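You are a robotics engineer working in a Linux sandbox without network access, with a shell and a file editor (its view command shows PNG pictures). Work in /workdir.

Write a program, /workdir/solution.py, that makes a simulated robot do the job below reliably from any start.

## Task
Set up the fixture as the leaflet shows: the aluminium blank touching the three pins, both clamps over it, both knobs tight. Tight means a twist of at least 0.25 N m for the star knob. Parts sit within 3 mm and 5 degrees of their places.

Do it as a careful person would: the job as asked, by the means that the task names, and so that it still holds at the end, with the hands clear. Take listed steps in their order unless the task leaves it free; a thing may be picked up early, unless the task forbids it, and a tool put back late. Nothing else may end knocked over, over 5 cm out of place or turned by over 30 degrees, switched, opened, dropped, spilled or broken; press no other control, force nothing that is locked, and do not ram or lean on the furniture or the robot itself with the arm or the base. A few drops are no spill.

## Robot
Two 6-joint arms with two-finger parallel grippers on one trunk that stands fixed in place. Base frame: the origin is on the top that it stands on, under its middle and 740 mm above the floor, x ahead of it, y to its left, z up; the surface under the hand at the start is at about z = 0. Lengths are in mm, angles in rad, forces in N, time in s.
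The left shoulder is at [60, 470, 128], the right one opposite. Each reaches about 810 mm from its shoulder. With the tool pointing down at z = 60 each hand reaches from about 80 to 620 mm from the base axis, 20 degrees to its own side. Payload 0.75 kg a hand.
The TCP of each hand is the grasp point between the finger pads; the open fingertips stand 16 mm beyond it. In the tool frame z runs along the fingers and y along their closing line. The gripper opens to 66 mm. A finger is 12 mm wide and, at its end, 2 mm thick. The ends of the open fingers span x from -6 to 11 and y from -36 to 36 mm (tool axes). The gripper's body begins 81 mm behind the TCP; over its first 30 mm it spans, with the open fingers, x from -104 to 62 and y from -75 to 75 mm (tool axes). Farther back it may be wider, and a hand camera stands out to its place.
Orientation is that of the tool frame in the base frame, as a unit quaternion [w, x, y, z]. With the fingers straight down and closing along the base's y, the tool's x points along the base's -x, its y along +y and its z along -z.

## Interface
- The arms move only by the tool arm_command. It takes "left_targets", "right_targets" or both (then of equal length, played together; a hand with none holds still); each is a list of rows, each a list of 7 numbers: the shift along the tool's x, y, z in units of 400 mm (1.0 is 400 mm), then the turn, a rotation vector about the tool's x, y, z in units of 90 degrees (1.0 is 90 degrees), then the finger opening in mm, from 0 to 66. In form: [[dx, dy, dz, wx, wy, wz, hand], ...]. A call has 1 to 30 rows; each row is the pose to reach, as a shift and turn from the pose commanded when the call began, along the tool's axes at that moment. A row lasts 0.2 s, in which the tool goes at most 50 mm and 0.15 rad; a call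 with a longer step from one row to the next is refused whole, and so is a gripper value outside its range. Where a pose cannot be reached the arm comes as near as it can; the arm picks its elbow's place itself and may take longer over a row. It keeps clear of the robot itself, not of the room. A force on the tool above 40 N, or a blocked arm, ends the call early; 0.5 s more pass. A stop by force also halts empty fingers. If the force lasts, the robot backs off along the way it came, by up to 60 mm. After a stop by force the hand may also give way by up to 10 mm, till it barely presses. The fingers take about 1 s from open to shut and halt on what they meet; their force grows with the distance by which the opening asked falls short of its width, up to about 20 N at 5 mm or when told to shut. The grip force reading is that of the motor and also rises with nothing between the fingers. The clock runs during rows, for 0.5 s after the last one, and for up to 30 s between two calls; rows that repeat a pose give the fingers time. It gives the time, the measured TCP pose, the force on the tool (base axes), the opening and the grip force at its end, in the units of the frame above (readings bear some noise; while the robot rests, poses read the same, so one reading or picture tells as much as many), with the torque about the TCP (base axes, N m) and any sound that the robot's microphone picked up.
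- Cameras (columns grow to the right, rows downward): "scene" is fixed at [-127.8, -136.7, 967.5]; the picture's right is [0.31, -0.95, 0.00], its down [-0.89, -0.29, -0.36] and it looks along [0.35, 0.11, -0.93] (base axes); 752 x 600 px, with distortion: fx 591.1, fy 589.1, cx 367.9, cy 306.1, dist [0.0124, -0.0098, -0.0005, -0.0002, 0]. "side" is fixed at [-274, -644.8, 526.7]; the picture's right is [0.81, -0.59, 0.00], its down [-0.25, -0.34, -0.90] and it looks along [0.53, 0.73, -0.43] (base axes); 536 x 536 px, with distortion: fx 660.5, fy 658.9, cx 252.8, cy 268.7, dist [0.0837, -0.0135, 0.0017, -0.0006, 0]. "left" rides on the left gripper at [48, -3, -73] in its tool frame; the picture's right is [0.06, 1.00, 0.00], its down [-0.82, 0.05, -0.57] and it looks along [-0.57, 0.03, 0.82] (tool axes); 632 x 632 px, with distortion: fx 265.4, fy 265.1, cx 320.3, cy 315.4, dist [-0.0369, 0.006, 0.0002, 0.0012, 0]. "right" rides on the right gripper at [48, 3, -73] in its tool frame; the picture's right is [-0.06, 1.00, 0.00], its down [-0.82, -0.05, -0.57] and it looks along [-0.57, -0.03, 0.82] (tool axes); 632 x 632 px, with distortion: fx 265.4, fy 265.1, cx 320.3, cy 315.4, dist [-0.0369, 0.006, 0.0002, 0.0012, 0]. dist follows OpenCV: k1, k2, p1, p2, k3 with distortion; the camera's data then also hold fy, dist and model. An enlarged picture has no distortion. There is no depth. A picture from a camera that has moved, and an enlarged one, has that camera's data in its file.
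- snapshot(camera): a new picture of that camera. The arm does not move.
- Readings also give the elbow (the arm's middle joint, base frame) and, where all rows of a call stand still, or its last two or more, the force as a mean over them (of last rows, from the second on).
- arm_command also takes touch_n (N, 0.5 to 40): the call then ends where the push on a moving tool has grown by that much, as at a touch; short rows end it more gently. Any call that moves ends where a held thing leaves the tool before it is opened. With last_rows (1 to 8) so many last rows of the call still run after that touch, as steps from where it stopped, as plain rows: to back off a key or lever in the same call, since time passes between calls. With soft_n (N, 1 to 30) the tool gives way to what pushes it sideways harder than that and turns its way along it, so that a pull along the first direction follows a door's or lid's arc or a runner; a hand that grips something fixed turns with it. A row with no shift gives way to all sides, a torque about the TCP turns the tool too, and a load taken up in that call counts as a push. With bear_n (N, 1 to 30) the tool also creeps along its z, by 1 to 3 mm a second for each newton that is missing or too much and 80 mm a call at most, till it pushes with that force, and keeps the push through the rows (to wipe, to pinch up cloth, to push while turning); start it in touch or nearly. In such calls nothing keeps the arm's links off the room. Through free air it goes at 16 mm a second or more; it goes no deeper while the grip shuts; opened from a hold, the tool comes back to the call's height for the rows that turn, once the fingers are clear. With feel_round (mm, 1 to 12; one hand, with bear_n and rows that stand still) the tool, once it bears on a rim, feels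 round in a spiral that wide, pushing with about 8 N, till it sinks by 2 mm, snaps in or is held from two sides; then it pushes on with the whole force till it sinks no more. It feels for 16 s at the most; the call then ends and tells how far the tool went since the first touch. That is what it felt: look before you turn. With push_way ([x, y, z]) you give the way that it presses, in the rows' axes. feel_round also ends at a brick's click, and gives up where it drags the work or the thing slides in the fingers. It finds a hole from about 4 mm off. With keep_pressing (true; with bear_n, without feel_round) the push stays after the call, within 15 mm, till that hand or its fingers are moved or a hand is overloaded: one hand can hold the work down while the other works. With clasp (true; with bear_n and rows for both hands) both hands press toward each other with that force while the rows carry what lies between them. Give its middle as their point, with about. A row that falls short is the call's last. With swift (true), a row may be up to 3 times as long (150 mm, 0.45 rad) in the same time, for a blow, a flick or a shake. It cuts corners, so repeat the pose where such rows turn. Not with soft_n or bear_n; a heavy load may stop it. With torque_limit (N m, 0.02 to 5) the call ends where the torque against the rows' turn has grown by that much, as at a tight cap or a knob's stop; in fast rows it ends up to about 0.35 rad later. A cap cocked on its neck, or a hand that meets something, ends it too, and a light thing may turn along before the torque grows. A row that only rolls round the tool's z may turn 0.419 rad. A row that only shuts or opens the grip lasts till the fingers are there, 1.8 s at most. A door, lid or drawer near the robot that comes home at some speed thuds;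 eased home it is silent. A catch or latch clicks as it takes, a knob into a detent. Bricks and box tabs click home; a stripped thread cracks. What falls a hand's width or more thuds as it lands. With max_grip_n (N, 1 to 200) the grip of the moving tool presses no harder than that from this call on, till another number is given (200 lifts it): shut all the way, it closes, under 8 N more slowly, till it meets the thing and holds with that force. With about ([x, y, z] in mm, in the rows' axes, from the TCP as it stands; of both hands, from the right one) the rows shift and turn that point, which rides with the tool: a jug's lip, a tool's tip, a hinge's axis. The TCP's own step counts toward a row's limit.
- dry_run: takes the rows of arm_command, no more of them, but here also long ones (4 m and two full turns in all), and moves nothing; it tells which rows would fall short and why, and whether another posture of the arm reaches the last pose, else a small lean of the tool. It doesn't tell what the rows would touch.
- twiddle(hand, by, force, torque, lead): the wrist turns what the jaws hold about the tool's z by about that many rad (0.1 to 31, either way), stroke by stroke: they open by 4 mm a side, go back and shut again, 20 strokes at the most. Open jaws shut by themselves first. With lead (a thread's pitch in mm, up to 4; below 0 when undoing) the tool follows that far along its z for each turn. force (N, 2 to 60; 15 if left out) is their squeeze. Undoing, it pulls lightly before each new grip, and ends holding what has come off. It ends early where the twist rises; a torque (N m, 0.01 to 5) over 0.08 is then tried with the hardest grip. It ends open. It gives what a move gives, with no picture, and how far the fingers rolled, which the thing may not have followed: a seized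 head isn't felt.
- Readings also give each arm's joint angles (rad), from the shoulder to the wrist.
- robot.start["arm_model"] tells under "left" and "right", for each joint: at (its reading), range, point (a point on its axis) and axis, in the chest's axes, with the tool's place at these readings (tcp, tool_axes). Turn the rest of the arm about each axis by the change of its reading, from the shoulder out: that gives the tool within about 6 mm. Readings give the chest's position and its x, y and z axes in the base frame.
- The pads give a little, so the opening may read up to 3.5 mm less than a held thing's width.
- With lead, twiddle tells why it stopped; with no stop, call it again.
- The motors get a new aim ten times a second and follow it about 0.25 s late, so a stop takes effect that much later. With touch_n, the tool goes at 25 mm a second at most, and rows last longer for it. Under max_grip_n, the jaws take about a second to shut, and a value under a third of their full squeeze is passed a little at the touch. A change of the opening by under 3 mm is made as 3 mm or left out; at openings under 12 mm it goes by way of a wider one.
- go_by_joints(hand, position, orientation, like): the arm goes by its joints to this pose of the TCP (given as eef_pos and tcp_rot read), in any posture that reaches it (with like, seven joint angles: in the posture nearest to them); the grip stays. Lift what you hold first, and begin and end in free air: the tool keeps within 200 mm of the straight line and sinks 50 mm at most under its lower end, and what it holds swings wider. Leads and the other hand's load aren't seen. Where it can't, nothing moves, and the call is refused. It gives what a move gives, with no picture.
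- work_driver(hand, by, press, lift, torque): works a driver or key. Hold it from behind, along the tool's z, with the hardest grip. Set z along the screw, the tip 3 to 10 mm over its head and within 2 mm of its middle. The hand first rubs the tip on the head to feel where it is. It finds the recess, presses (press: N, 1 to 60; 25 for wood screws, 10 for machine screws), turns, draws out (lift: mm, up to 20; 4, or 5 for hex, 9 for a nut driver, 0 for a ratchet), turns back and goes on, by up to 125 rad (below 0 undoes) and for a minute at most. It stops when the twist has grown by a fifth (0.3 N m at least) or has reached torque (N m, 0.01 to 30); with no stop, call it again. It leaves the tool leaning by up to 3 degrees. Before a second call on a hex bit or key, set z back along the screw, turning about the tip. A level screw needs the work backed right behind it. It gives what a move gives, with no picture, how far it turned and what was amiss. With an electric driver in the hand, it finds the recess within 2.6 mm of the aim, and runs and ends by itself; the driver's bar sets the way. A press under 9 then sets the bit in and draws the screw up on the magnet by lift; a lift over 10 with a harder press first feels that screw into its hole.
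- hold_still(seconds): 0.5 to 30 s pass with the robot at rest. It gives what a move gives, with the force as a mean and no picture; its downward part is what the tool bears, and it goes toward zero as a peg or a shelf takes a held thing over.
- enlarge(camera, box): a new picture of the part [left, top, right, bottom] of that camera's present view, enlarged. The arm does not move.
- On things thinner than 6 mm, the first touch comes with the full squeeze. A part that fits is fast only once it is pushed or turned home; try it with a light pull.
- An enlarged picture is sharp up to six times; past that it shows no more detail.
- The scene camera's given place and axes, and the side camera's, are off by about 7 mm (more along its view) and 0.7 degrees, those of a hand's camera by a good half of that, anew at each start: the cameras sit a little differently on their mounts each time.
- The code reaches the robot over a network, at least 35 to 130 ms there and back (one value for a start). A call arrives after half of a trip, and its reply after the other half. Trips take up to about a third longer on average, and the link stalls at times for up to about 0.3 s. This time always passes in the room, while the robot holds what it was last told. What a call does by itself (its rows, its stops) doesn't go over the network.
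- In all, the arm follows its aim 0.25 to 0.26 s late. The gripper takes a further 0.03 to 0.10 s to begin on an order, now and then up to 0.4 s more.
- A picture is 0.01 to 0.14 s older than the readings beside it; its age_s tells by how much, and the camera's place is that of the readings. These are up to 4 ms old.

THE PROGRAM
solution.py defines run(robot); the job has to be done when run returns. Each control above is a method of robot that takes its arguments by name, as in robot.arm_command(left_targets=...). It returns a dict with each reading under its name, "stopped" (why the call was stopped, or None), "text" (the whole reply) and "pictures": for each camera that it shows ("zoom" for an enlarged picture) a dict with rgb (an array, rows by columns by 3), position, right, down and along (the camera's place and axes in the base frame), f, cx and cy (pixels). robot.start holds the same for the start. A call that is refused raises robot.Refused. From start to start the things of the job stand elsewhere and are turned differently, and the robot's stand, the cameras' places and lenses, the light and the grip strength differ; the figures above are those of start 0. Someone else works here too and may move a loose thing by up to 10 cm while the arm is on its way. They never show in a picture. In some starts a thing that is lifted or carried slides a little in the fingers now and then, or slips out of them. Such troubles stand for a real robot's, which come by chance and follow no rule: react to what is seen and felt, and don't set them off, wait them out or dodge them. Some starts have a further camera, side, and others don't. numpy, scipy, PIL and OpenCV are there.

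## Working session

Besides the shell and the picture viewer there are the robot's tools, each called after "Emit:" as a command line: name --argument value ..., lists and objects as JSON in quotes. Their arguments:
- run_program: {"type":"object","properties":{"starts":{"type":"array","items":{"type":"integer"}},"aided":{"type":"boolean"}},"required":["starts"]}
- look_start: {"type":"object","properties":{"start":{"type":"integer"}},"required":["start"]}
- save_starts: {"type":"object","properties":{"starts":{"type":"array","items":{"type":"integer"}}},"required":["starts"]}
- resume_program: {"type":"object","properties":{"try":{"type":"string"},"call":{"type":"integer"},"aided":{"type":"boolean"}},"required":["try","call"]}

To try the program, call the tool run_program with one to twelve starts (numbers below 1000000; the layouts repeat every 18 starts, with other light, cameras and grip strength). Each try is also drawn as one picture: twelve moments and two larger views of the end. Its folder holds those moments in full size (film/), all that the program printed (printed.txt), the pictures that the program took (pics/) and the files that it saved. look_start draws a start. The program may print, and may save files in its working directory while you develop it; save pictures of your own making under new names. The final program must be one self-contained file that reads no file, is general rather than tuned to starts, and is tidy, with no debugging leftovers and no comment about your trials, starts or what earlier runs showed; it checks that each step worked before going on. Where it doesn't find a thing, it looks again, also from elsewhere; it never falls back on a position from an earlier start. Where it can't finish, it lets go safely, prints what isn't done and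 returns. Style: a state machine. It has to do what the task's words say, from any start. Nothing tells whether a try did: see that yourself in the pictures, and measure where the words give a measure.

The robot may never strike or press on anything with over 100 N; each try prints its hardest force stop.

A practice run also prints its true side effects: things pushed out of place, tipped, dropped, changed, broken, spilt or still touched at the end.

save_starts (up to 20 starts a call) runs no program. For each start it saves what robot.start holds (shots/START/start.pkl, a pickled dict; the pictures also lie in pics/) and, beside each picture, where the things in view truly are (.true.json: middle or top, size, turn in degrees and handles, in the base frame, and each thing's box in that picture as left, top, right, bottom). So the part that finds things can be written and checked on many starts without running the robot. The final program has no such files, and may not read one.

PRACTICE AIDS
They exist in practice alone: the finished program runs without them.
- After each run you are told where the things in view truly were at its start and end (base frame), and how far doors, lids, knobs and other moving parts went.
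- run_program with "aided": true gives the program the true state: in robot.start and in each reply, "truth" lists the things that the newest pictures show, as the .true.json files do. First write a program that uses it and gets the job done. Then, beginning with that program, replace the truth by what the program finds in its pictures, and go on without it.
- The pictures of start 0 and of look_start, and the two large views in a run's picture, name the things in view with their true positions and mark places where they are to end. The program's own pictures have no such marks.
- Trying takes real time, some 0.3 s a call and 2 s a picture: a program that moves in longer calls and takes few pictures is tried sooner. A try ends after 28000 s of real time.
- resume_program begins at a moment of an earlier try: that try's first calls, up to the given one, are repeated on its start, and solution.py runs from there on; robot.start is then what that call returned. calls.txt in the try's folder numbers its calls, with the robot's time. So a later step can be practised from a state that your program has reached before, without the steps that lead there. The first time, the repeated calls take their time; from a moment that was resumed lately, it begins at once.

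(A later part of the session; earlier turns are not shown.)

```bash
cd /workdir && cat src/00_head.py src/10_geometry.py src/20_things.py src/30_view.py
```

```text
"""Sets up the fixture: pins in A2, A4 and B1, the blank against them, a clamp and a knob on each stud.

Everything is found with the hand cameras, by fitting models of the things to their edges. The plate
also serves to calibrate the arms. `Job`, at the end of the file, is the state machine.
"""
import enum
import functools
import itertools
import math

import cv2
import numpy as np
from scipy.spatial.transform import Rotation
# ---------------------------------------------------------------- geometry
# Poses are 4 x 4 matrices; lengths are in mm, angles in rad.

X, Y, Z = np.eye(3)
DEG = math.pi / 180


def turn(vector):
    """The rotation matrix of a rotation vector."""
    return cv2.Rodrigues(np.asarray(vector, float))[0]


def turn_vector(matrix):
    return Rotation.from_matrix(matrix).as_rotvec()


def pose(place=(0, 0, 0), rotation=np.eye(3)):
    result = np.eye(4)
    result[:3, :3], result[:3, 3] = rotation, place
    return result


def level(x, y, z, yaw):
    return pose((x, y, z), turn(Z * yaw))


def inverse(T):
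    return pose(-T[:3, :3].T @ T[:3, 3], T[:3, :3].T)


def carry(T, points):
    return np.asarray(points, float) @ T[:3, :3].T + T[:3, 3]


def moved(T, step):
    """T shifted by step[:3] and turned about its own origin by step[3:], both in the outer axes."""
    return pose(T[:3, 3] + step[:3], turn(step[3:]) @ T[:3, :3])


def shifted(T, shift):
    return pose(T[:3, 3] + shift, T[:3, :3])


def up(T, height):
    return shifted(T, Z * height)


def down(yaw):
    """The rotation of a tool that points straight down. At yaw 0 its camera is on the robot's side."""
    return turn(Z * yaw) @ np.diag([-1.0, 1, -1])


def spins(count):
    return [level(0, 0, 0, k * 2 * math.pi / count) for k in range(count)]


def step_between(A, B):
    """The step with moved(A, step) == B."""
    return np.r_[B[:3, 3] - A[:3, 3], turn_vector(B[:3, :3] @ A[:3, :3].T)]


def yaw_of(T):
    return math.atan2(T[1, 0] - T[0, 1], T[0, 0] + T[1, 1])


def wrap(angle, period=2 * math.pi):
    return (angle + period / 2) % period - period / 2


def length(vector):
    return np.linalg.norm(vector, axis=-1)


def unit(vector):
    return vector / (length(vector)[..., None] + 1e-12)


def angle_between(a, b):
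    return math.acos(np.clip(unit(a) @ unit(b), -1, 1))


def angle_about(axis, a, b):
    """The turn about the axis that takes direction a towards direction b."""
    return math.atan2(axis @ np.cross(a, b), a @ b - (a @ axis) * (b @ axis))


def swing(a, b):
    """The least rotation that takes direction a to direction b."""
    return turn(unit(np.cross(a, b)) * angle_between(a, b))


def spread(xy, z, tilt, yaw):
    """Standard deviations of a pose, from mm and degrees."""
    return np.array([xy, xy, z, tilt * DEG, tilt * DEG, yaw * DEG])


def ring(radius, z, count=24):
    angles = np.arange(count) * 2 * math.pi / count
    return np.c_[radius * np.cos(angles), radius * np.sin(angles), np.full(count, float(z))]


def oblong(x0, x1, y0, y1, z):
    return np.array([[x0, y0, z], [x1, y0, z], [x1, y1, z], [x0, y1, z]], float)


def box(x0, x1, y0, y1, z0, z1):
    return [oblong(x0, x1, y0, y1, z) for z in (z0, z1)]


def rod(*steps):
    return [ring(radius, z) for radius, z in steps]


class Solid:
    """A body made of stacks of counter-clockwise outlines, each stack from the bottom up."""

    def __init__(self, *stacks):
        corners, self.faces, self.pieces = [], [], [np.concatenate(stack) for stack in stacks]
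        for stack in stacks:
            count = len(stack[0])
            ids = len(corners) + np.arange(len(stack) * count).reshape(-1, count)
            corners += list(np.concatenate(stack))
            self.faces += [ids[0, ::-1], ids[-1]]
            self.faces += [np.array([low[k - 1], low[k], high[k], high[k - 1]])
                           for low, high in zip(ids, ids[1:]) for k in range(count)]
        self.corners = np.array(corners)
        polygons = [self.corners[face] for face in self.faces]
        self.middles = np.array([p.mean(0) for p in polygons])
        self.normals = unit(np.array([np.cross(p, np.roll(p, -1, 0)).sum(0) for p in polygons]))
        owner = {(a, b): k for k, face in enumerate(self.faces) for a, b in zip(face, np.roll(face, -1))}
        self.edges = np.array([(a, b, k, owner[b, a]) for (a, b), k in owner.items()])

    def frame(self, spacing):
        """Points along all the edges, one for each cube of that size."""
        points = along_edges(*self.corners[self.edges[:, :2].T], spacing / 2)[0]
        return points[np.unique(np.round(points / spacing), axis=0, return_index=True)[1]]

    def facing(self, eye):
        return ((eye - self.middles) * self.normals).sum(1) > 0

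    def contour(self, eye, spacing):
        """Points on the edges between faces seen and unseen from the eye, and their tangents."""
        seen = self.facing(eye)
        edges = self.edges[seen[self.edges[:, 2]] & ~seen[self.edges[:, 3]]]
        return along_edges(self.corners[edges[:, 0]], self.corners[edges[:, 1]], spacing)

    def paint(self, mask, pixels, eye, which=True):
        """Fills the silhouette of the body, or of some of its faces, into the mask, given its corners' pixels."""
        fixed = np.round(np.clip(pixels, -1e4, 1e4) * 16).astype(np.int32)
        for k in np.nonzero(self.facing(eye) & which)[0]:
            cv2.fillPoly(mask, [fixed[self.faces[k]]], 1, shift=4)
        return mask


def along_edges(starts, ends, spacing):
    counts = np.maximum(1, np.round(length(ends - starts) / spacing)).astype(int)
    which = np.repeat(np.arange(len(counts)), counts)
    share = (np.arange(counts.sum()) - (np.cumsum(counts) - counts)[which] + 0.5) / counts[which]
    run = (ends - starts)[which]
    return starts[which] + share[:, None] * run, unit(run)


def along_loop(loop, spacing):
    return along_edges(loop, np.roll(loop, -1, 0), spacing)
# ---------------------------------------------------------------- the things of the job
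# The plate's frame lies in the middle of its top face: x runs from column 1 to 6, y from row D to A.

PLATE_HALF = np.array([102.0, 73.0])
PLATE_HEIGHT = 16.0
PITCH = 30.0                                        # of its holes
STUD_HEIGHT = 48.0
SHANK = 13.0
BLANK_HALF = np.array([54.0, 26.0, 10.0])
CLAMP_HEIGHT = 32.0
KNOB_HEIGHT = 22.0
THREAD_START = 39.0                                 # a knob slides down its stud to this height
THREAD_LEAD = 1.25
OPEN, EMPTY = 66.0, 5.0                             # fingers that shut to less hold nothing
PINCH = np.array([4.0, 0, 10])                      # the point of the tool that is laid on a part

LIGHT = np.array([0.33, 0.34, 0.33])                # weights of red, green and blue
DARK = np.array([0.0, -0.3, -0.7])
GOLD = np.array([0.6, 0.4, -1])
WARM = np.array([1.0, 0, -1])
GREEN = np.array([-1.0, 2, -1])


def hole(name):
    return PITCH * np.array([int(name[1]) - 3.5, 1.5 - "ABCD".index(name[0]), 0])


PIN_HOLES = ("A2", "A4", "B1")
STUDS = {"D3": 90 * DEG, "B6": 180 * DEG}           # with the way that the clamp's nose points
HOLES = np.array([hole(row + column) for row in "ABCD" for column in "123456" if row + column not in STUDS])
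LABELS = np.array([hole("A" + column) + 19.5 * Y for column in "123456"]
                  + [hole(row + "1") - 18 * X for row in "ABCD"])
BLANK_SEAT = pose((hole("B1")[0] + 8 + BLANK_HALF[0], hole("A2")[1] - 8 - BLANK_HALF[1], BLANK_HALF[2]))


class Grip:
    """A way to hold a part. `held` is the part's pose in the tool frame; `cost` marks a makeshift."""

    def __init__(self, held, width, seats, cost):
        self.held, self.width, self.seats, self.cost = held, width, seats, cost
        self.opening, self.release = min(OPEN, width + 22), width + 9

    def fits(self, width):
        """Whether fingers that read this width can be holding the part so."""
        return self.width - 4.5 < width < self.width + 3.5


def grips(point, across, width, seating=-1, cost=0, pinch=PINCH, step=15):
    """The grips across one direction of a part, all round it. Those within `seating` degrees can seat it."""
    result = []
    for y, lean in itertools.product((across, -across), np.arange(-180, 180, step)):
        z = turn(across * lean * DEG) @ (Y if across[2] else -Z)
        rotation = np.array([np.cross(y, z), y, z]).T
        result.append(Grip(inverse(pose(point - rotation @ pinch, rotation)), width, abs(lean) <= seating, cost))
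    return result


class Kind:
    """A kind of thing.

    shown: the piece that stands out in a picture; shade: tells its pixels from their tones;
    colour: the weights that make its edge; rims: loops on it, with the weights that drop towards their middle;
    symmetry: how many turns about z leave it the same; rests: for each way in which it can lie,
    what is up then, and how often it has to be turned over from there; wobble: the degrees that it may turn
    in the fingers, about the tool's axes.
    """

    def __init__(self, stacks, shown, colour, shade=None, rims=(), symmetry=1, rests=(), holds=(),
                 wobble=(1.5, 3, 1.5)):
        self.body, self.shown, self.colour, self.shade = Solid(*stacks), Solid(*shown), np.array(colour), shade
        self.rims, self.spins, self.grips = [(loop[::-1], drop) for loop, drop in rims], spins(symmetry), holds
        self.middle, self.wobble = (self.shown.corners.min(0) + self.shown.corners.max(0)) / 2, np.array(wobble) * DEG
        self.radius = length(self.body.corners - self.middle).max()
        self.rests, self.turnovers = {}, {}
        for rest, (top, self.turnovers[rest]) in dict(rests).items():
            rotation = swing(np.array(top, float), Z) if top[2] > -1 else turn(Y * math.pi)
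            lowest = (self.body.corners @ rotation[2]).min()
            self.rests[rest] = pose([*-(rotation @ self.middle)[:2], -lowest], rotation)


def star(inset, z):
    angles = np.arange(48) * math.pi / 24
    radii = 16.6 + 2.4 * np.cos(6 * angles) - inset
    return np.c_[radii * np.cos(angles), radii * np.sin(angles), np.full(48, float(z))]


def strap(inset, z):
    side = np.array([[-24 + inset, 12 - inset], [32, 12 - inset], [46 - inset, 7 - 0.7 * inset]])
    return np.c_[np.r_[side * [1, -1], side[::-1]], np.full(6, float(z))]


def slab(z):
    corners = [[1, 1], [-1, 1], [-1, -1], [1, -1]] * (PLATE_HALF - 6)
    arcs = ring(6, z, 12)
    return np.concatenate([arcs[np.arange(3 * k, 3 * k + 4) % 12] + [*c, 0] for k, c in enumerate(corners)])


def is_gold(light, warm, green):
    return (warm > 0.3) & (green > 0.28 * warm + 0.03 - 0.5 * np.clip(light - 0.3, 0, 0.2))


def is_silver(light, warm, green):
    return (light > -0.15) & (warm > 0.13) & (warm < 0.5) & (abs(green) < 0.15)


def is_red(light, warm, green):
    return (green < -0.35) & (warm > 0.45)


def is_grey(light, warm, green):
    return (light < 0.45) & (warm > 0.16) & (warm < 0.5) & (abs(green) < 0.17)


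def is_table(light, warm, green):
    return (warm < 0.14) & (abs(green) < 0.14) & (1.5 * warm - light < 0.8)


PIN_HEAD = rod((8, SHANK), (8, 35.5), (6.5, 37))
PIN = Kind([rod((4, 0), (5, 1), (5, SHANK)), PIN_HEAD], [PIN_HEAD], GOLD, is_gold,
           rims=[(PIN_HEAD[1], -GOLD)], symmetry=24, rests={"upright": (Z, 0), "side": (X, 1)},
           wobble=(0.25, 0.5, 0.25),
           holds=grips(27 * Z, Y, 16, seating=15) + grips(18 * Z, Y, 16, cost=2) + grips(33 * Z, Y, 16, cost=2)
           + grips(6 * Z, Y, 10, cost=4) + grips(18.5 * Z, Z, 37, cost=4))

BLANK = Kind([box(-54, 54, -26, 26, -10, 10)], [box(-54, 54, -26, 26, 9.7, 9.8)], (1, 0, 0), is_silver, symmetry=2,
             rests={"upright": (Z, 0)},
             holds=grips(5 * Z, Y, 52, seating=15) + [
                 grip for x in (-25, 25) for grip in grips(np.array([x, 0, 3]), Y, 52, cost=4)])

CLAMP_PARTS = [box(-24, -14, -12, 12, 0, 20),
               [strap(0.6, 20), strap(0, 20.6), strap(0, 31.4), strap(0.6, CLAMP_HEIGHT)]]
CLAMP = Kind(CLAMP_PARTS, CLAMP_PARTS, (1, -0.6, -0.4), is_red,
             rests={"upright": ((-20, 0, 59.4), 0), "level": (Z, 0.3), "heel": (X, 1),
                    "left": (Y, 2), "right": (-Y, 2), "back": (-Z, 2)},
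             holds=grips(np.array([8, 0, 28]), Y, 24, seating=15) + grips(np.array([14, 0, 26]), Z, 12)
             + [grip for x in (-17, 26) for grip in grips(np.array([x, 0, 26]), Y, 24, cost=4)]
             + grips(np.array([-19, 0, 16]), Z, 32, cost=4))

KNOB_STAR = [star(1, 10), star(0, 11), star(0, 21), star(1, KNOB_HEIGHT)]
KNOB = Kind([rod((10, 0), (10, 10)), KNOB_STAR], [KNOB_STAR], DARK, is_grey,
            rims=[(ring(4.5, 21), LIGHT), (ring(4.5, 1)[::-1], LIGHT)], symmetry=6, wobble=(1.5, 3, 8),
            rests={"upright": (Z, 0), "side": (Y, 1), "back": (-Z, 2),
                   "on one lobe": ((5, 0, 6), 1), "on two lobes": ((0, 5, 6), 1)},
            holds=grips(17 * Z, Y, 33, seating=0, cost=4, pinch=10 * Z) + grips(16 * Z, X, 38, seating=15, step=7.5))
SCREWING = next(grip for grip in KNOB.grips if grip.seats)

PLATE_SLAB = [slab(-PLATE_HEIGHT), slab(-0.8), slab(0) * [*(1 - 0.8 / PLATE_HALF), 1]]
PLATE = Kind([PLATE_SLAB], [PLATE_SLAB], DARK, rims=[(ring(5.2, -0.6, 16) + place, LIGHT) for place in HOLES])
STUD_RODS = Solid(*[[loop + hole(name) for loop in rod((4, 0), (4, STUD_HEIGHT))] for name in STUDS])


class Step:
    """A step of the leaflet. The seats are the part's poses on the plate that do equally well.

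    The part's tip meets its mate `entry` mm over the seat. It sits well if it is down and none of its
    probes lies more than `slack` mm aside, beyond the play that it has towards its `stops`.
    """

    def __init__(self, name, kind, seat, variants, entry, tip, probes, slack, stops=(0, 0)):
        self.name, self.kind, self.entry, self.slack = name, kind, entry, slack
        self.seats = [seat @ spin for spin in spins(variants)]
        self.tip, self.probes, self.stops = np.array(tip, float), np.array(probes, float), np.array(stops)

    def sits_well(self, seat, T, leeway=0.0):
        misses = carry(T, self.probes) - carry(seat, self.probes)
        aside = misses[:, :2] - self.stops * np.clip(misses[:, :2] * self.stops, 0, 2)
        return length(aside).max() < self.slack + leeway and -8 < misses[:, 2].mean() < 4 + leeway


STEPS = (
    [Step("pin in " + name, PIN, pose(hole(name) - SHANK * Z), 18, SHANK, (0, 0, 0), [25 * Z], 2.2)
     for name in PIN_HOLES]
    + [Step("blank against the pins", BLANK, BLANK_SEAT, 2, 24, (0, 0, -10), BLANK.shown.corners, 0.7, (-1, 1))]
    + [Step("clamp on " + name, CLAMP, level(*hole(name), yaw), 1, STUD_HEIGHT - 20, 20 * Z,
            [(-24, 0, CLAMP_HEIGHT), (46, 0, CLAMP_HEIGHT)], 2.5)
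       for name, yaw in STUDS.items()]
    + [Step("knob tight on " + name, KNOB, pose(hole(name) + THREAD_START * Z), 12, STUD_HEIGHT - THREAD_START,
            (0, 0, 0), [16 * Z], 2.5) for name in STUDS])

# A finger from its root to its tip, in the tool frame: z, least and most x, and how far its inner
# and its outer face stand out from the opening.
FINGER = np.array([[-70, -20, 20, 8.0, 26.0], [-52, -25, 26, 7.0, 25.5], [-45, -26, 29.5, 6.4, 25.5],
                   [-36, -21, 27, 5.5, 24.5], [-29, -18.2, 18.2, 4.8, 21.9], [16, -0.4, 9.4, -0.1, 1.3]])
# The rail, the camera, the bracket opposite to it, and the wrist.
GRIPPER = Solid(box(-40, 40, -75, 75, -111, -81), box(36, 62, -16, 16, -90, -62),
                box(-104, -35, -30, 30, -150, -81), box(-40, 40, -40, 40, -240, -111))


def fingers(opening):
    half = opening / 2
    return Solid([oblong(x0, x1, half + inner, half + outer, z) for z, x0, x1, inner, outer in FINGER],
                 [oblong(x0, x1, -half - outer, -half - inner, z) for z, x0, x1, inner, outer in FINGER])
# ---------------------------------------------------------------- pictures

class View:
    """A picture and its camera. `hidden` marks the pixels that known things cover."""

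    def __init__(self, picture, camera=None):
        self.picture, self.rgb = picture, np.asarray(picture["rgb"], np.float32)
        self.focal = np.array([picture["f"], picture.get("fy", picture["f"])])
        self.centre = np.array([picture["cx"], picture["cy"]])
        self.dist = np.array(picture.get("dist", np.zeros(5)), float)
        self.matrix = np.array([[self.focal[0], 0, self.centre[0]], [0, self.focal[1], self.centre[1]], [0, 0, 1]])
        self.camera = stated_camera(picture) if camera is None else camera
        self.hidden = np.zeros(self.rgb.shape[:2], np.uint8)

    def project(self, points):
        local = carry(inverse(self.camera), points)
        x, y = np.moveaxis(local[..., :2] / np.maximum(local[..., 2:], 1), -1, 0)
        k1, k2, p1, p2, k3 = self.dist
        r = np.minimum(x * x + y * y, 3.0)
        gain = 1 + r * (k1 + r * (k2 + r * k3))
        bent = [x * gain + 2 * p1 * x * y + p2 * (r + 2 * x * x), y * gain + p1 * (r + 2 * y * y) + 2 * p2 * x * y]
        return np.stack(bent, -1) * self.focal + self.centre

    def ground(self, pixel, z):
        """Where the pixel's ray comes down to height z; far off if it never does."""
        flat = cv2.undistortPoints(np.array([[pixel]], float), self.matrix, self.dist).ravel()
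        ray = self.camera[:3, :3] @ [*flat, 1]
        return self.camera[:3, 3] + ray * (self.camera[2, 3] - z) / max(-ray[2], 0.01)

    def eye(self, T):
        """The camera's place in the frame T."""
        return carry(inverse(T), self.camera[:3, 3])

    def scale(self, point):
        """Pixels to the mm at that point."""
        return self.focal[0] / max(carry(inverse(self.camera), point)[2], 20)

    def silhouette(self, solid, T):
        return solid.paint(np.zeros_like(self.hidden), self.project(carry(T, solid.corners)), self.eye(T))

    def hide(self, solid, T, margin=0.8):
        size = 2 * math.ceil(margin * self.scale(T[:3, 3])) + 1
        self.hidden |= cv2.dilate(self.silhouette(solid, T), np.ones((size, size), np.uint8))

    def tones(self):
        """How much lighter, warmer and greener than the blue table each pixel is, as logarithms."""
        shades = np.log(cv2.GaussianBlur(self.rgb, (0, 0), 0.6) + 6) @ np.float32([LIGHT, WARM, GREEN]).T
        sample = shades[::4, ::4].reshape(-1, 3)
        sample = sample[sample[:, 0] > min(math.log(60), np.percentile(sample[:, 0], 70))]
        table = np.median(sample[sample[:, 1] <= np.percentile(sample[:, 1], 20)], 0)
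        for _ in range(3):
            misses = np.abs((sample - table) / (0.5, 0.1, 0.08)).max(1)
            table = np.median(sample[misses <= max(1, misses.min())], 0)
        return np.moveaxis(shades - table, -1, 0)

    def colours(self, pixels):
        """The colours at an array of pixels of shape (rows, columns, 2); NaN where nothing is seen."""
        pixels = np.clip(pixels, -1e4, 1e4).astype(np.float32)
        rgb = cv2.remap(self.rgb, pixels, None, cv2.INTER_LINEAR, borderMode=cv2.BORDER_REPLICATE)
        rgb[cv2.remap(self.hidden, pixels, None, cv2.INTER_NEAREST, borderValue=1) > 0] = np.nan
        return rgb

    def chart(self, centre, half, z):
        """The picture as seen from straight above on the plane at height z, a pixel to the mm."""
        x, y = np.meshgrid(centre[0] + np.arange(-half, half + 1.0), centre[1] + np.arange(-half, half + 1.0))
        return self.colours(self.project(np.stack([x, y, np.full_like(x, z)], -1)))


def stated_camera(picture):
    axes = np.array([picture["right"], picture["down"], picture["along"]]).T
    return pose(picture["position"], Rotation.from_matrix(axes).as_matrix())


class Sighting:
    """Where a thing was seen, the share of its edges that showed there, and the pose's weight matrix."""

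    def __init__(self, T, score, weight, count):
        self.pose, self.score, self.weight, self.count = T, score, weight, count

    def matched(self):
        return self.score * self.count


def outline(view, kind, T):
    """The part's edges that the view should show: points, tangents and colour weights."""
    eye, spacing = view.eye(T), max(1.0, 3 / view.scale(T[:3, 3]))
    points, tangents = kind.shown.contour(eye, spacing)
    pixels, normals = edge_pixels(view, T, points, tangents)
    beyond = (pixels + 2.5 * normals).astype(np.float32)[None]
    outer = cv2.remap(view.silhouette(kind.shown, T), beyond, None, cv2.INTER_NEAREST)[0] == 0
    pieces = [(points[outer], tangents[outer], kind.colour)]
    pieces += [(*along_loop(loop, spacing), drop) for loop, drop in kind.rims
               if unit(eye - loop.mean(0)) @ unit(np.cross(loop[1] - loop[0], loop[0] - loop[-1])) > 0.5]
    return [np.concatenate(column) for column in zip(*[(p, t, np.tile(c, (len(p), 1))) for p, t, c in pieces])]


def edge_pixels(view, T, points, tangents):
    """The pixels of edge points, and the edges' outward normals in the picture."""
    pixels = view.project(carry(T, points))
    along = unit(view.project(carry(T, points + 0.05 * tangents)) - pixels)
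    return pixels, along[:, ::-1] * [-1, 1]


def seek_edges(view, pixels, normals, colours, reach):
    """How far along its normal each edge lies from where it was expected, and how strong it is."""
    step = max(0.5, reach / 8)
    count = math.ceil(reach / step) + 1
    offsets = np.arange(-count - 2, count + 3) * step
    lines = pixels[:, None] + normals[:, None] * offsets[:, None]
    aside = normals[:, None, ::-1] * [-1, 1]
    profile = sum((view.colours(lines + k * aside) * colours[:, None]).sum(-1) for k in (-1, 0, 1)) / 3
    seen = np.isfinite(profile[:, count:count + 5]).all(1)
    drop = np.nan_to_num(profile[:, :-4] + profile[:, 1:-3] - profile[:, 3:-1] - profile[:, 4:]) / 2
    offsets = offsets[2:-2]
    inner = drop[:, 1:-1]
    peaks = inner * (inner >= drop[:, :-2]) * (inner >= drop[:, 2:])
    best = np.argmax(peaks * np.exp(-0.7 * (offsets[1:-1] / reach) ** 2), 1)
    rows = np.arange(len(best))
    before, peak, after = drop[rows, best], drop[rows, best + 1], drop[rows, best + 2]
    shift = 0.5 * (before - after) / np.minimum(before - 2 * peak + after, -1e-6)
    return offsets[best + 1] + step * np.clip(shift, -1, 1), peaks[rows, best] * seen, seen


def fit(view, kind, start, sigma, reaches=(3, 1.5, 0.8, 0.5), pivot=(0, 0, 0), edges=outline):
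    """Moves the thing's model onto its edges. Its pose about the pivot is expected within sigma of start."""
    T, score, stiffness, count, pivot = start, 0.0, np.zeros((6, 6)), 0, pose(pivot)
    pull = np.diag(1 / np.asarray(sigma) ** 2)
    for reach in reaches:
        points, tangents, colours = edges(view, kind, T)
        if len(points) < 12:
            return Sighting(T, 0.0, stiffness, 0)
        scale = view.scale(T[:3, 3])
        reach = max(1.5, reach * scale)
        pixels, normals = edge_pixels(view, T, points, tangents)
        offsets, strengths, seen = seek_edges(view, pixels, normals, colours, reach)
        count = int(seen.sum())
        if count < 12:
            return Sighting(T, 0.0, stiffness, count)
        places = carry(T, points)
        slope = np.stack([((view.project(places + 0.01 * axis) - pixels) * normals).sum(1) / 0.01
                          for axis in (X, Y, Z)], 1)
        jacobian = np.c_[slope, np.cross(places - (T @ pivot)[:3, 3], slope)]
        trust = np.clip((strengths - 2.5) / 8, 0, 1) / (0.6 + 0.2 * scale) ** 2
        home, step = step_between(T @ pivot, start @ pivot), np.zeros(6)
        for width in (1.0, 0.7, 0.5, 0.35, 0.3):
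            misses = offsets - jacobian @ step
            weights = trust / (1 + (misses / (width * reach)) ** 2) ** 2
            stiffness = jacobian.T @ (jacobian * weights[:, None])
            step = np.linalg.solve(stiffness + pull, jacobian.T @ (weights * offsets) + pull @ home)
        T = moved(T @ pivot, step) @ inverse(pivot)
        near = np.abs(offsets - jacobian @ step) < max(0.8, 0.4 * scale)
        score = float((near & (strengths > 4)).sum() / count)
    return Sighting(T, score, stiffness, count)
```

```bash
cd /workdir && cat src/40_arm.py src/50_plate.py src/55_rig.py
```

```text
# ---------------------------------------------------------------- the arms

JOINTS = [0, 1, 3, 4, 5, 6]                         # the readings that belong to a real joint
PLAY = np.array([3.3, 2.8, 2.0, 1.5, 0.8, 3.0]) / 1000      # most of what friction keeps an unloaded joint back
STILL = np.array([0.7, 0.5, 0.7, 2.0, 1.0, 4.0]) / 1000     # smaller turns are left out
SAG = 3.8e-5                                        # how far a joint gives, for each mm of its lever to the wrist
FAST, CARRYING, CAREFUL, SLOW = 40.0, 16.0, 12.0, 2.5       # paces, in mm a row


class Trouble(Exception):
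    """Something did not go as planned."""


class Stopped(Trouble):
    """A move was cut short."""


class Chain:
    """The kinematics of an arm. `offsets` are the calibrated errors of its joint readings."""

    def __init__(self, start, side):
        model = start["arm_model"][side]
        chest = pose(start["chest position"], np.array(start["chest axes"]).T)
        self.zero, self.limits = np.array(model["at"])[JOINTS], np.array(model["range"])[JOINTS]
        self.points = carry(chest, np.array(model["point"])[JOINTS])
        self.axes = unit(np.array(model["axis"])[JOINTS] @ chest[:3, :3].T)
        self.home = chest @ pose(model["tcp"], Rotation.from_matrix(np.array(model["tool_axes"]).T).as_matrix())
        self.shoulder, elbow, self.wrist = self.points[[1, 2, 4]]
        self.upper, self.fore = elbow - self.shoulder, self.wrist - elbow
        for k, outward in ((3, self.fore), (5, self.home[:3, 2])):      # both arms are to roll the same way round
            if self.axes[k] @ outward < 0:
                self.axes[k], self.zero[k], self.limits[k] = -self.axes[k], -self.zero[k], -self.limits[k, ::-1]
        self.offsets = np.zeros(6)

    def links(self, q):
        """How each link has moved from where the model has it."""
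        frames = [np.eye(4)]
        for point, axis, angle in zip(self.points, self.axes, q + self.offsets - self.zero):
            rotation = turn(axis * angle)
            frames.append(frames[-1] @ pose(point - rotation @ point, rotation))
        return frames[1:]

    def forward(self, q):
        return self.links(q)[-1] @ self.home

    def twists(self, q, point):
        """The step that each joint's turn gives to a pose at that point, as columns."""
        links = self.links(q)
        axes = np.array([T[:3, :3] @ axis for T, axis in zip(links, self.axes)])
        points = np.array([carry(T, p) for T, p in zip(links, self.points)])
        return np.c_[np.cross(axes, point - points), axes].T

    def backward(self, T):
        """The joint angles for a tool pose, elbow up, and the mm of reach that are to spare."""
        change = T @ inverse(self.home)
        out = carry(change, self.wrist) - self.shoulder
        upper, fore, axes = length(self.upper), length(self.fore), self.axes
        bend = math.acos(np.clip((out @ out - upper ** 2 - fore ** 2) / (2 * upper * fore), -1, 0.999))
        angles = np.zeros(6)
        angles[0] = angle_about(axes[0], self.upper + self.fore, out)
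        angles[2] = bend - angle_about(axes[2], self.upper, self.fore)
        base, elbow = turn(axes[0] * angles[0]), turn(axes[2] * angles[2])
        angles[1] = angle_about(axes[1], self.upper + elbow @ self.fore, base.T @ out)
        rest = (base @ turn(axes[1] * angles[1]) @ elbow).T @ change[:3, :3]
        angles[4] = angle_between(axes[3], rest @ axes[5]) - angle_between(axes[3], axes[5])
        pitch = turn(axes[4] * angles[4])
        angles[3] = angle_about(axes[3], pitch @ axes[5], rest @ axes[5])
        angles[5] = angle_about(axes[5], axes[4], (turn(axes[3] * angles[3]) @ pitch).T @ rest @ axes[4])
        return wrap(angles + self.zero - self.offsets), upper + fore - length(out)

    def rolled(self, T, roll):
        """The tool pose with the last joint at that angle."""
        return T @ level(0, 0, 0, roll - self.backward(T)[0][5])

    def room(self, q):
        """The least angle that any joint is from its stop."""
        return min((q - self.limits[:, 0]).min(), (self.limits[:, 1] - q).min())

    def outward(self, T):
        """The level way from the shoulder to the wrist, with the tool at T."""
        return (carry(T @ inverse(self.home), self.wrist) - self.shoulder) * [1, 1, 0]

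    def path(self, q, goals, pace):
        """Joint angles that take the TCP along straight lines from where q has it through the goals."""
        path = [q]
        for goal in goals:
            q = path[-1]
            start, end = self.forward(q), self.backward(goal)[0]
            shift = goal[:3, 3] - start[:3, 3]
            count = math.ceil(max(length(shift) / pace, np.abs(end - q).max() / min(0.11, pace / 50), 1))
            for share in np.arange(1, count + 1) / count:
                between = q + share * (end - q)
                step = self.backward(pose(start[:3, 3] + share * shift, self.forward(between)[:3, :3]))[0]
                path.append(between + wrap(step - between))
        return path[1:]


class Arm:
    """An arm with its gripper and camera. `slack` is the side of its play at which each joint stands."""

    def __init__(self, robot, side):
        self.robot, self.side, self.chain = robot, side, Chain(robot.start, side)
        self.slack, self.opening, self.strain = np.zeros(6), OPEN, 0.0
        self.read(robot.start)
        self.mount = inverse(self.tool) @ stated_camera(robot.start["pictures"][side])
        self.sign = np.sign(self.chain.shoulder[1])
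        self.parking = pose(self.chain.shoulder * [1, 1, 0] + [220, 0, 280], down(0))

    def read(self, reply):
        w, x, y, z = reply[self.side + "_tcp_rot"]
        read = pose(reply[self.side + "_eef_pos"], Rotation.from_quat([x, y, z, w]).as_matrix())
        self.q = self.chain.backward(read)[0] + self.chain.offsets
        self.width, self.force = reply[self.side + "_grip_width"], np.array(reply[self.side + "_force"])
        self.twist = reply[self.side + "_moment"][2]

    @property
    def tool(self):
        return self.chain.forward(self.q)

    def go(self, *goals, pace=FAST):
        """Moves along straight lines through the goals."""
        self.follow(self.chain.path(self.q, goals, pace))

    def aim(self, goal, tip):
        """The goal for a tip that rides with the tool, with a turn too small to matter left out."""
        if length(step_between(self.tool, goal)[3:]) > 0.7 * DEG:
            return goal
        return shifted(self.tool, carry(goal, tip) - carry(self.tool, tip))

    def settle(self, goal, tip=PINCH, within=0.5):
        """Creeps up on the goal until the tip is there, to a finer measure sideways than in height."""
        for slack in within * np.array([1, 1, 1, 1.2, 1.4, 1.6, 1.8, 2.0]):
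            miss = step_between(self.tool, self.aim(goal, tip))
            if length(miss[:2]) < slack and abs(miss[2]) < 2.5 * slack and length(miss[3:]) < 2 * slack * DEG:
                break
            self.go(self.aim(goal, tip), pace=CAREFUL)

    def press(self, goal, tip=PINCH, lag=6.0):
        """Lowers the tip to the goal in short steps, till it is there or bears on something.

        The arm gives like a spring, so it bears the harder the more it lags. Returns the height that is left.
        """
        def left():
            return (carry(self.tool, tip) - carry(goal, tip))[2]

        self.strain = 0.0
        for _ in range(40):
            before, push = left(), self.force[2] - 2.5
            if before < 0.5 or self.strain > lag + (4 if push > 2 else 10) or (self.strain >= lag and push > 0.8 * lag):
                break
            step = min(4.0, max(before, 1.5), max(lag + 1 - self.strain, 1.5))
            self.go(self.aim(up(goal, before - step), tip), pace=SLOW)
            self.strain = max(0.0, self.strain + step - 1.25 * (before - left()))
        return left()

    def ease(self):
        """Takes back most of the lag that `press` has left, without moving."""
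        if self.strain > 2:
            self.send([self.q] + [self.chain.backward(up(self.tool, self.strain - 1))[0]] * 2)
        self.strain = 0.0

    def roll(self, angle, pace=0.4, **options):
        """Turns the last joint alone."""
        way = math.copysign(1, angle)
        angle += (way - self.slack[5]) * PLAY[5]
        self.slack[5] = way
        shares = np.linspace(0, 1, math.ceil(abs(angle) / pace) + 1)
        self.send([self.q + np.eye(6)[5] * angle * share for share in [*shares, 1]], **options)

    def follow(self, path):
        """Runs through joint angles, with each command ahead of its joint by the sag and the play."""
        way = np.where(np.abs(np.array(path) - self.q).max(0) > STILL, self.slack, 0)
        reached, commands = self.q, [self.command(self.q, self.slack)]
        for q in path:
            moving = np.abs(q - reached) > STILL
            way, reached = np.where(moving, np.sign(q - reached), way), np.where(moving, q, reached)
            command = self.command(reached, way)
            step = step_between(self.chain.forward(commands[-1]), self.chain.forward(command))
            count = math.ceil(max(length(step[:3]) / 47, length(step[3:]) / 0.14, 1))
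            commands += list(np.linspace(commands[-1], command, count + 1)[1:])
        commands += [commands[-1]] * 2
        self.slack = way
        for first in range(0, len(commands) - 1, 30):
            self.send(commands[first:first + 31])

    def command(self, q, slack):
        sag = SAG * self.chain.twists(q, carry(self.chain.links(q)[3], self.chain.wrist))[2]
        return q + sag + slack * (PLAY + 0.28 * np.abs(sag))

    def rows(self, commands):
        """The rows that lead from the first of these joint angles through the others."""
        poses = [self.chain.forward(q - self.chain.offsets) for q in commands]
        rows, last = [], np.zeros(3)
        for step in (inverse(poses[0]) @ T for T in poses[1:]):
            vector = turn_vector(step[:3, :3])
            last = min(vector, vector - 2 * math.pi * unit(vector), key=lambda other: length(other - last))
            rows.append(np.r_[step[:3, 3] / 400, last / (90 * DEG), self.opening].tolist())
        return {self.side + "_targets": rows}

    def send(self, commands, **options):
        reply = self.robot.arm_command(**self.rows(commands), **options)
        self.read(reply)
        if reply["stopped"]:
            self.slack, self.strain = np.zeros(6), 0.0
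            raise Stopped(reply["stopped"])

    def reaches(self, goal):
        """Whether the robot itself agrees that the tool can come down to the goal, once the other arm is parked."""
        over, there = (self.chain.backward(T)[0] for T in (up(goal, 30), goal))
        text = self.robot.dry_run(**self.rows([*np.linspace(self.q, over, 7), there]))["text"]
        return "fall short" not in text or "the other arm" in text

    def grip(self, opening):
        self.opening = float(opening)
        self.send([self.q] * 4)


class Shot:
    """A hand camera's picture with the readings it was taken at, so that it follows later calibration."""

    def __init__(self, arm):
        self.arm, self.q, self.width = arm, arm.q, arm.width
        self.picture = arm.robot.snapshot(camera=arm.side)["pictures"][arm.side]

    @property
    def tool(self):
        return self.arm.chain.forward(self.q)

    def view(self, covers=(), margin=0.8):
        """The view, with the fingers and the given solids hidden."""
        view = View(self.picture, self.tool @ self.arm.mount)
        for solid, T in [(fingers(self.width), self.tool), *covers]:
            view.hide(solid, T, margin)
        return view
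# ---------------------------------------------------------------- finding the plate

def hole_spots(view):
    """The places, at the plate's height, of dark round spots with an even rim."""
    centre, half = view.camera[:2, 3], 330
    chart = np.log(view.chart(centre, half, PLATE_HEIGHT).mean(2) + 6)
    seen = cv2.erode(np.isfinite(chart).astype(np.uint8), np.ones((17, 17))) > 0
    chart = np.nan_to_num(chart)
    y, x = np.mgrid[-10:11, -10:11]
    radius, bearing = np.hypot(x, y), np.arctan2(y, x)

    def mean_over(mask):
        return cv2.filter2D(chart, -1, mask / mask.sum())

    arcs = np.array([mean_over((abs(radius - 8.3) < 1.3) & (np.cos(bearing - k * math.pi / 4) > 0.9))
                     for k in range(8)])
    depth = (arcs.min(0) - mean_over(radius < 3.8) - 0.35 * np.ptp(arcs, axis=0)) * seen
    depth = cv2.GaussianBlur(depth, (0, 0), 1.5)
    rows, columns = np.nonzero((depth == cv2.dilate(depth, np.ones((15, 15)))) & (depth > 0.08))
    return np.c_[columns, rows] + centre - half


def grow_grid(spots, first, second):
    """The spots that lie on the square grid through two neighbours, and their cells."""
    u = second - first
    grid = np.array([[u[0], -u[1], first[0]], [u[1], u[0], first[1]], [0, 0, 1]])
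    for reach in (1, 1, 2, 2, 3, 5, 5):
        places = cv2.perspectiveTransform(spots[None], np.linalg.pinv(grid))[0]
        cells = np.round(places)
        on = (np.abs(places - cells).max(1) < (0.2 if reach < 3 else 0.1)) & (np.abs(cells).max(1) <= reach)
        if on.sum() >= 4 and np.linalg.matrix_rank(cells[on] - cells[on][0]) == 2:
            flat = np.linalg.lstsq(np.c_[cells[on], np.ones(on.sum())], spots[on], rcond=None)[0]
            slanted = cv2.findHomography(cells[on], spots[on])[0] if on.sum() >= 8 else None
            grid = np.r_[flat.T, [Z]] if slanted is None else slanted
    return spots[on], np.c_[PITCH * cells[on], np.zeros(on.sum())]


def label_match(view, T):
    """How many more of the white labels show than are missing, with the plate at T."""
    patch = np.array([[x, y, 0] for x in range(-5, 6) for y in range(-5, 6)])
    ground = view.colours(view.project(carry(T, HOLES + PITCH / 2 * X))[None]).mean(-1)
    shades = view.colours(view.project(carry(T, LABELS[:, None] + patch))).mean(-1)
    shades, ground = shades[np.isfinite(shades).all(1)], ground[np.isfinite(ground)]
    if not len(shades) or not len(ground):
        return 0.0
    dull, bright = np.percentile((shades + 6) / (np.median(ground) + 6), [15, 95], axis=1)
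    return np.where((bright > 2.0) & (dull < 1.65), 1, -0.3).sum()


def find_plate(view):
    """The plate's pose, from its grid of holes and its labels; None if they are not plain."""
    spots = hole_spots(view)
    gaps = length(spots[:, None] - spots)
    grids = [grow_grid(spots, spots[i], spots[j]) for i in np.argsort(-(abs(gaps - 36) < 16).sum(1))[:8]
             for j in np.nonzero(abs(gaps[i] - PITCH) < 6)[0][:2]]
    spots, cells = max(grids, key=lambda grid: len(grid[0]), default=((), ()))
    if len(spots) < 7 or np.linalg.matrix_rank(cells - cells[0]) < 2:
        return None
    pixels = view.project(np.c_[spots, np.full(len(spots), PLATE_HEIGHT)])
    _, spin, place = cv2.solvePnP(cells, pixels, view.matrix, view.dist, flags=cv2.SOLVEPNP_SQPNP)
    grid = view.camera @ pose(place.ravel(), turn(spin))
    guesses = []
    for i, j, quarter in itertools.product(range(-5, 5), range(-5, 5), range(4)):
        shift = level(PITCH * (i + 0.5), PITCH * (j + 0.5), 0, quarter * math.pi / 2)
        strays = (length(cells[:, None] - carry(shift, HOLES)).min(1) > 1).sum()
        if strays < 2:
            guesses.append((label_match(view, grid @ shift) - strays, grid @ shift))
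    guesses.sort(key=lambda guess: -guess[0])
    if not guesses or guesses[0][0] < 2 or any(guesses[0][0] - other[0] < 1 for other in guesses[1:]):
        return None
    return guesses[0][1] if guesses[0][1][2, 2] > 0.97 else None
# ---------------------------------------------------------------- calibration

def finger_edges(view, solid, T):
    points, tangents = solid.contour(view.eye(T), 1.0)
    tips = points[:, 2] > -20
    return points[tips], tangents[tips], np.tile(DARK, (tips.sum(), 1))


def lever(offset):
    """Takes a step of a pose to the step of another that is fixed to it at this offset."""
    result = np.eye(6)
    result[:3, 3:] = np.cross(np.eye(3), offset).T
    return result


class Rig:
    """A Kalman filter over the joint offsets and camera mounts of both arms and the plate's pose."""

    OFFSETS, MOUNT = np.array([1.2, 1.2, 1.2, 3, 1.5, 1.5]) * DEG, spread(3.5, 3.5, 0.45, 0.45)
    DOUBTS = np.diag(np.r_[OFFSETS, 0 * MOUNT, OFFSETS, 0 * MOUNT, spread(100, 0.1, 0.05, 100)] ** 2)

    def __init__(self, arms):
        self.arms, self.plate = arms, None
        self.covariance = np.diag(np.r_[np.tile(np.r_[self.OFFSETS / 10, self.MOUNT], 2), np.ones(6)] ** 2)

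    def slope(self, arm, point):
        """How a pose that the arm's camera sees at the point changes with the filter's state."""
        first, tool = 12 * self.arms.index(arm), arm.tool
        slope = np.zeros((6, 30))
        slope[:, first:first + 6] = arm.chain.twists(arm.q, point)
        slope[:, first + 6:first + 12] = lever(point - carry(tool, arm.mount[:3, 3])) @ np.kron(np.eye(2), tool[:3, :3])
        return slope

    def update(self, slope, miss, weight, noise):
        weight = np.linalg.solve(np.eye(6) + weight @ noise, weight)
        self.covariance = np.linalg.inv(np.linalg.inv(self.covariance) + slope.T @ weight @ slope)
        change = -self.covariance @ slope.T @ weight @ miss
        for arm, (offsets, step) in zip(self.arms, change[:24].reshape(2, 2, 6)):
            arm.chain.offsets += offsets
            arm.mount = moved(arm.mount, step)
        if self.plate is not None:
            self.plate = moved(self.plate, change[24:])

    def see_fingers(self, arm, picture):
        """Learns the camera's place on the gripper from the open fingertips, if they show well."""
        bare = View(picture, arm.tool @ arm.mount)
        seen = fit(bare, fingers(arm.width), arm.tool, spread(4, 4, 0.5, 0.5), (8, 5, 3, 1.5, 0.8, 0.5),
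                   edges=finger_edges)
        if seen.score < 0.85:
            return False
        slope = self.slope(arm, arm.tool[:3, 3])
        slope[:, :6] = slope[:, 12:18] = 0
        self.update(slope, step_between(arm.tool, seen.pose), seen.weight, np.diag(spread(0.3, 0.5, 1, 1) ** 2))
        return True

    def forget_plate(self, T):
        """Starts anew with the plate at T. The fault may lie with the joint offsets, so they are in doubt too."""
        self.plate = level(*T[:2, 3], PLATE_HEIGHT, yaw_of(T))
        self.covariance[24:], self.covariance[:, 24:] = 0, 0
        self.covariance += self.DOUBTS

    def see_plate(self, arm, seen):
        """Takes in a sighting of the plate. One that lies far off means that the plate has been moved."""
        place = seen.pose[:3, 3]
        slope = self.slope(arm, place)
        slope[:, 24:] = -np.eye(6)
        arm_noise = lever(place - arm.tool[:3, 3]) * spread(0.5, 0.5, 0.2, 0.1)
        noise = arm_noise @ arm_noise.T
        expected = slope @ self.covariance @ slope.T + noise + np.linalg.inv(seen.weight + np.eye(6) / 1e4)
        miss = None if self.plate is None else step_between(self.plate, seen.pose)
        if miss is None or miss @ np.linalg.solve(expected, miss) > 50:
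            self.forget_plate(seen.pose)
        self.update(slope, step_between(self.plate, seen.pose), seen.weight, noise)
```

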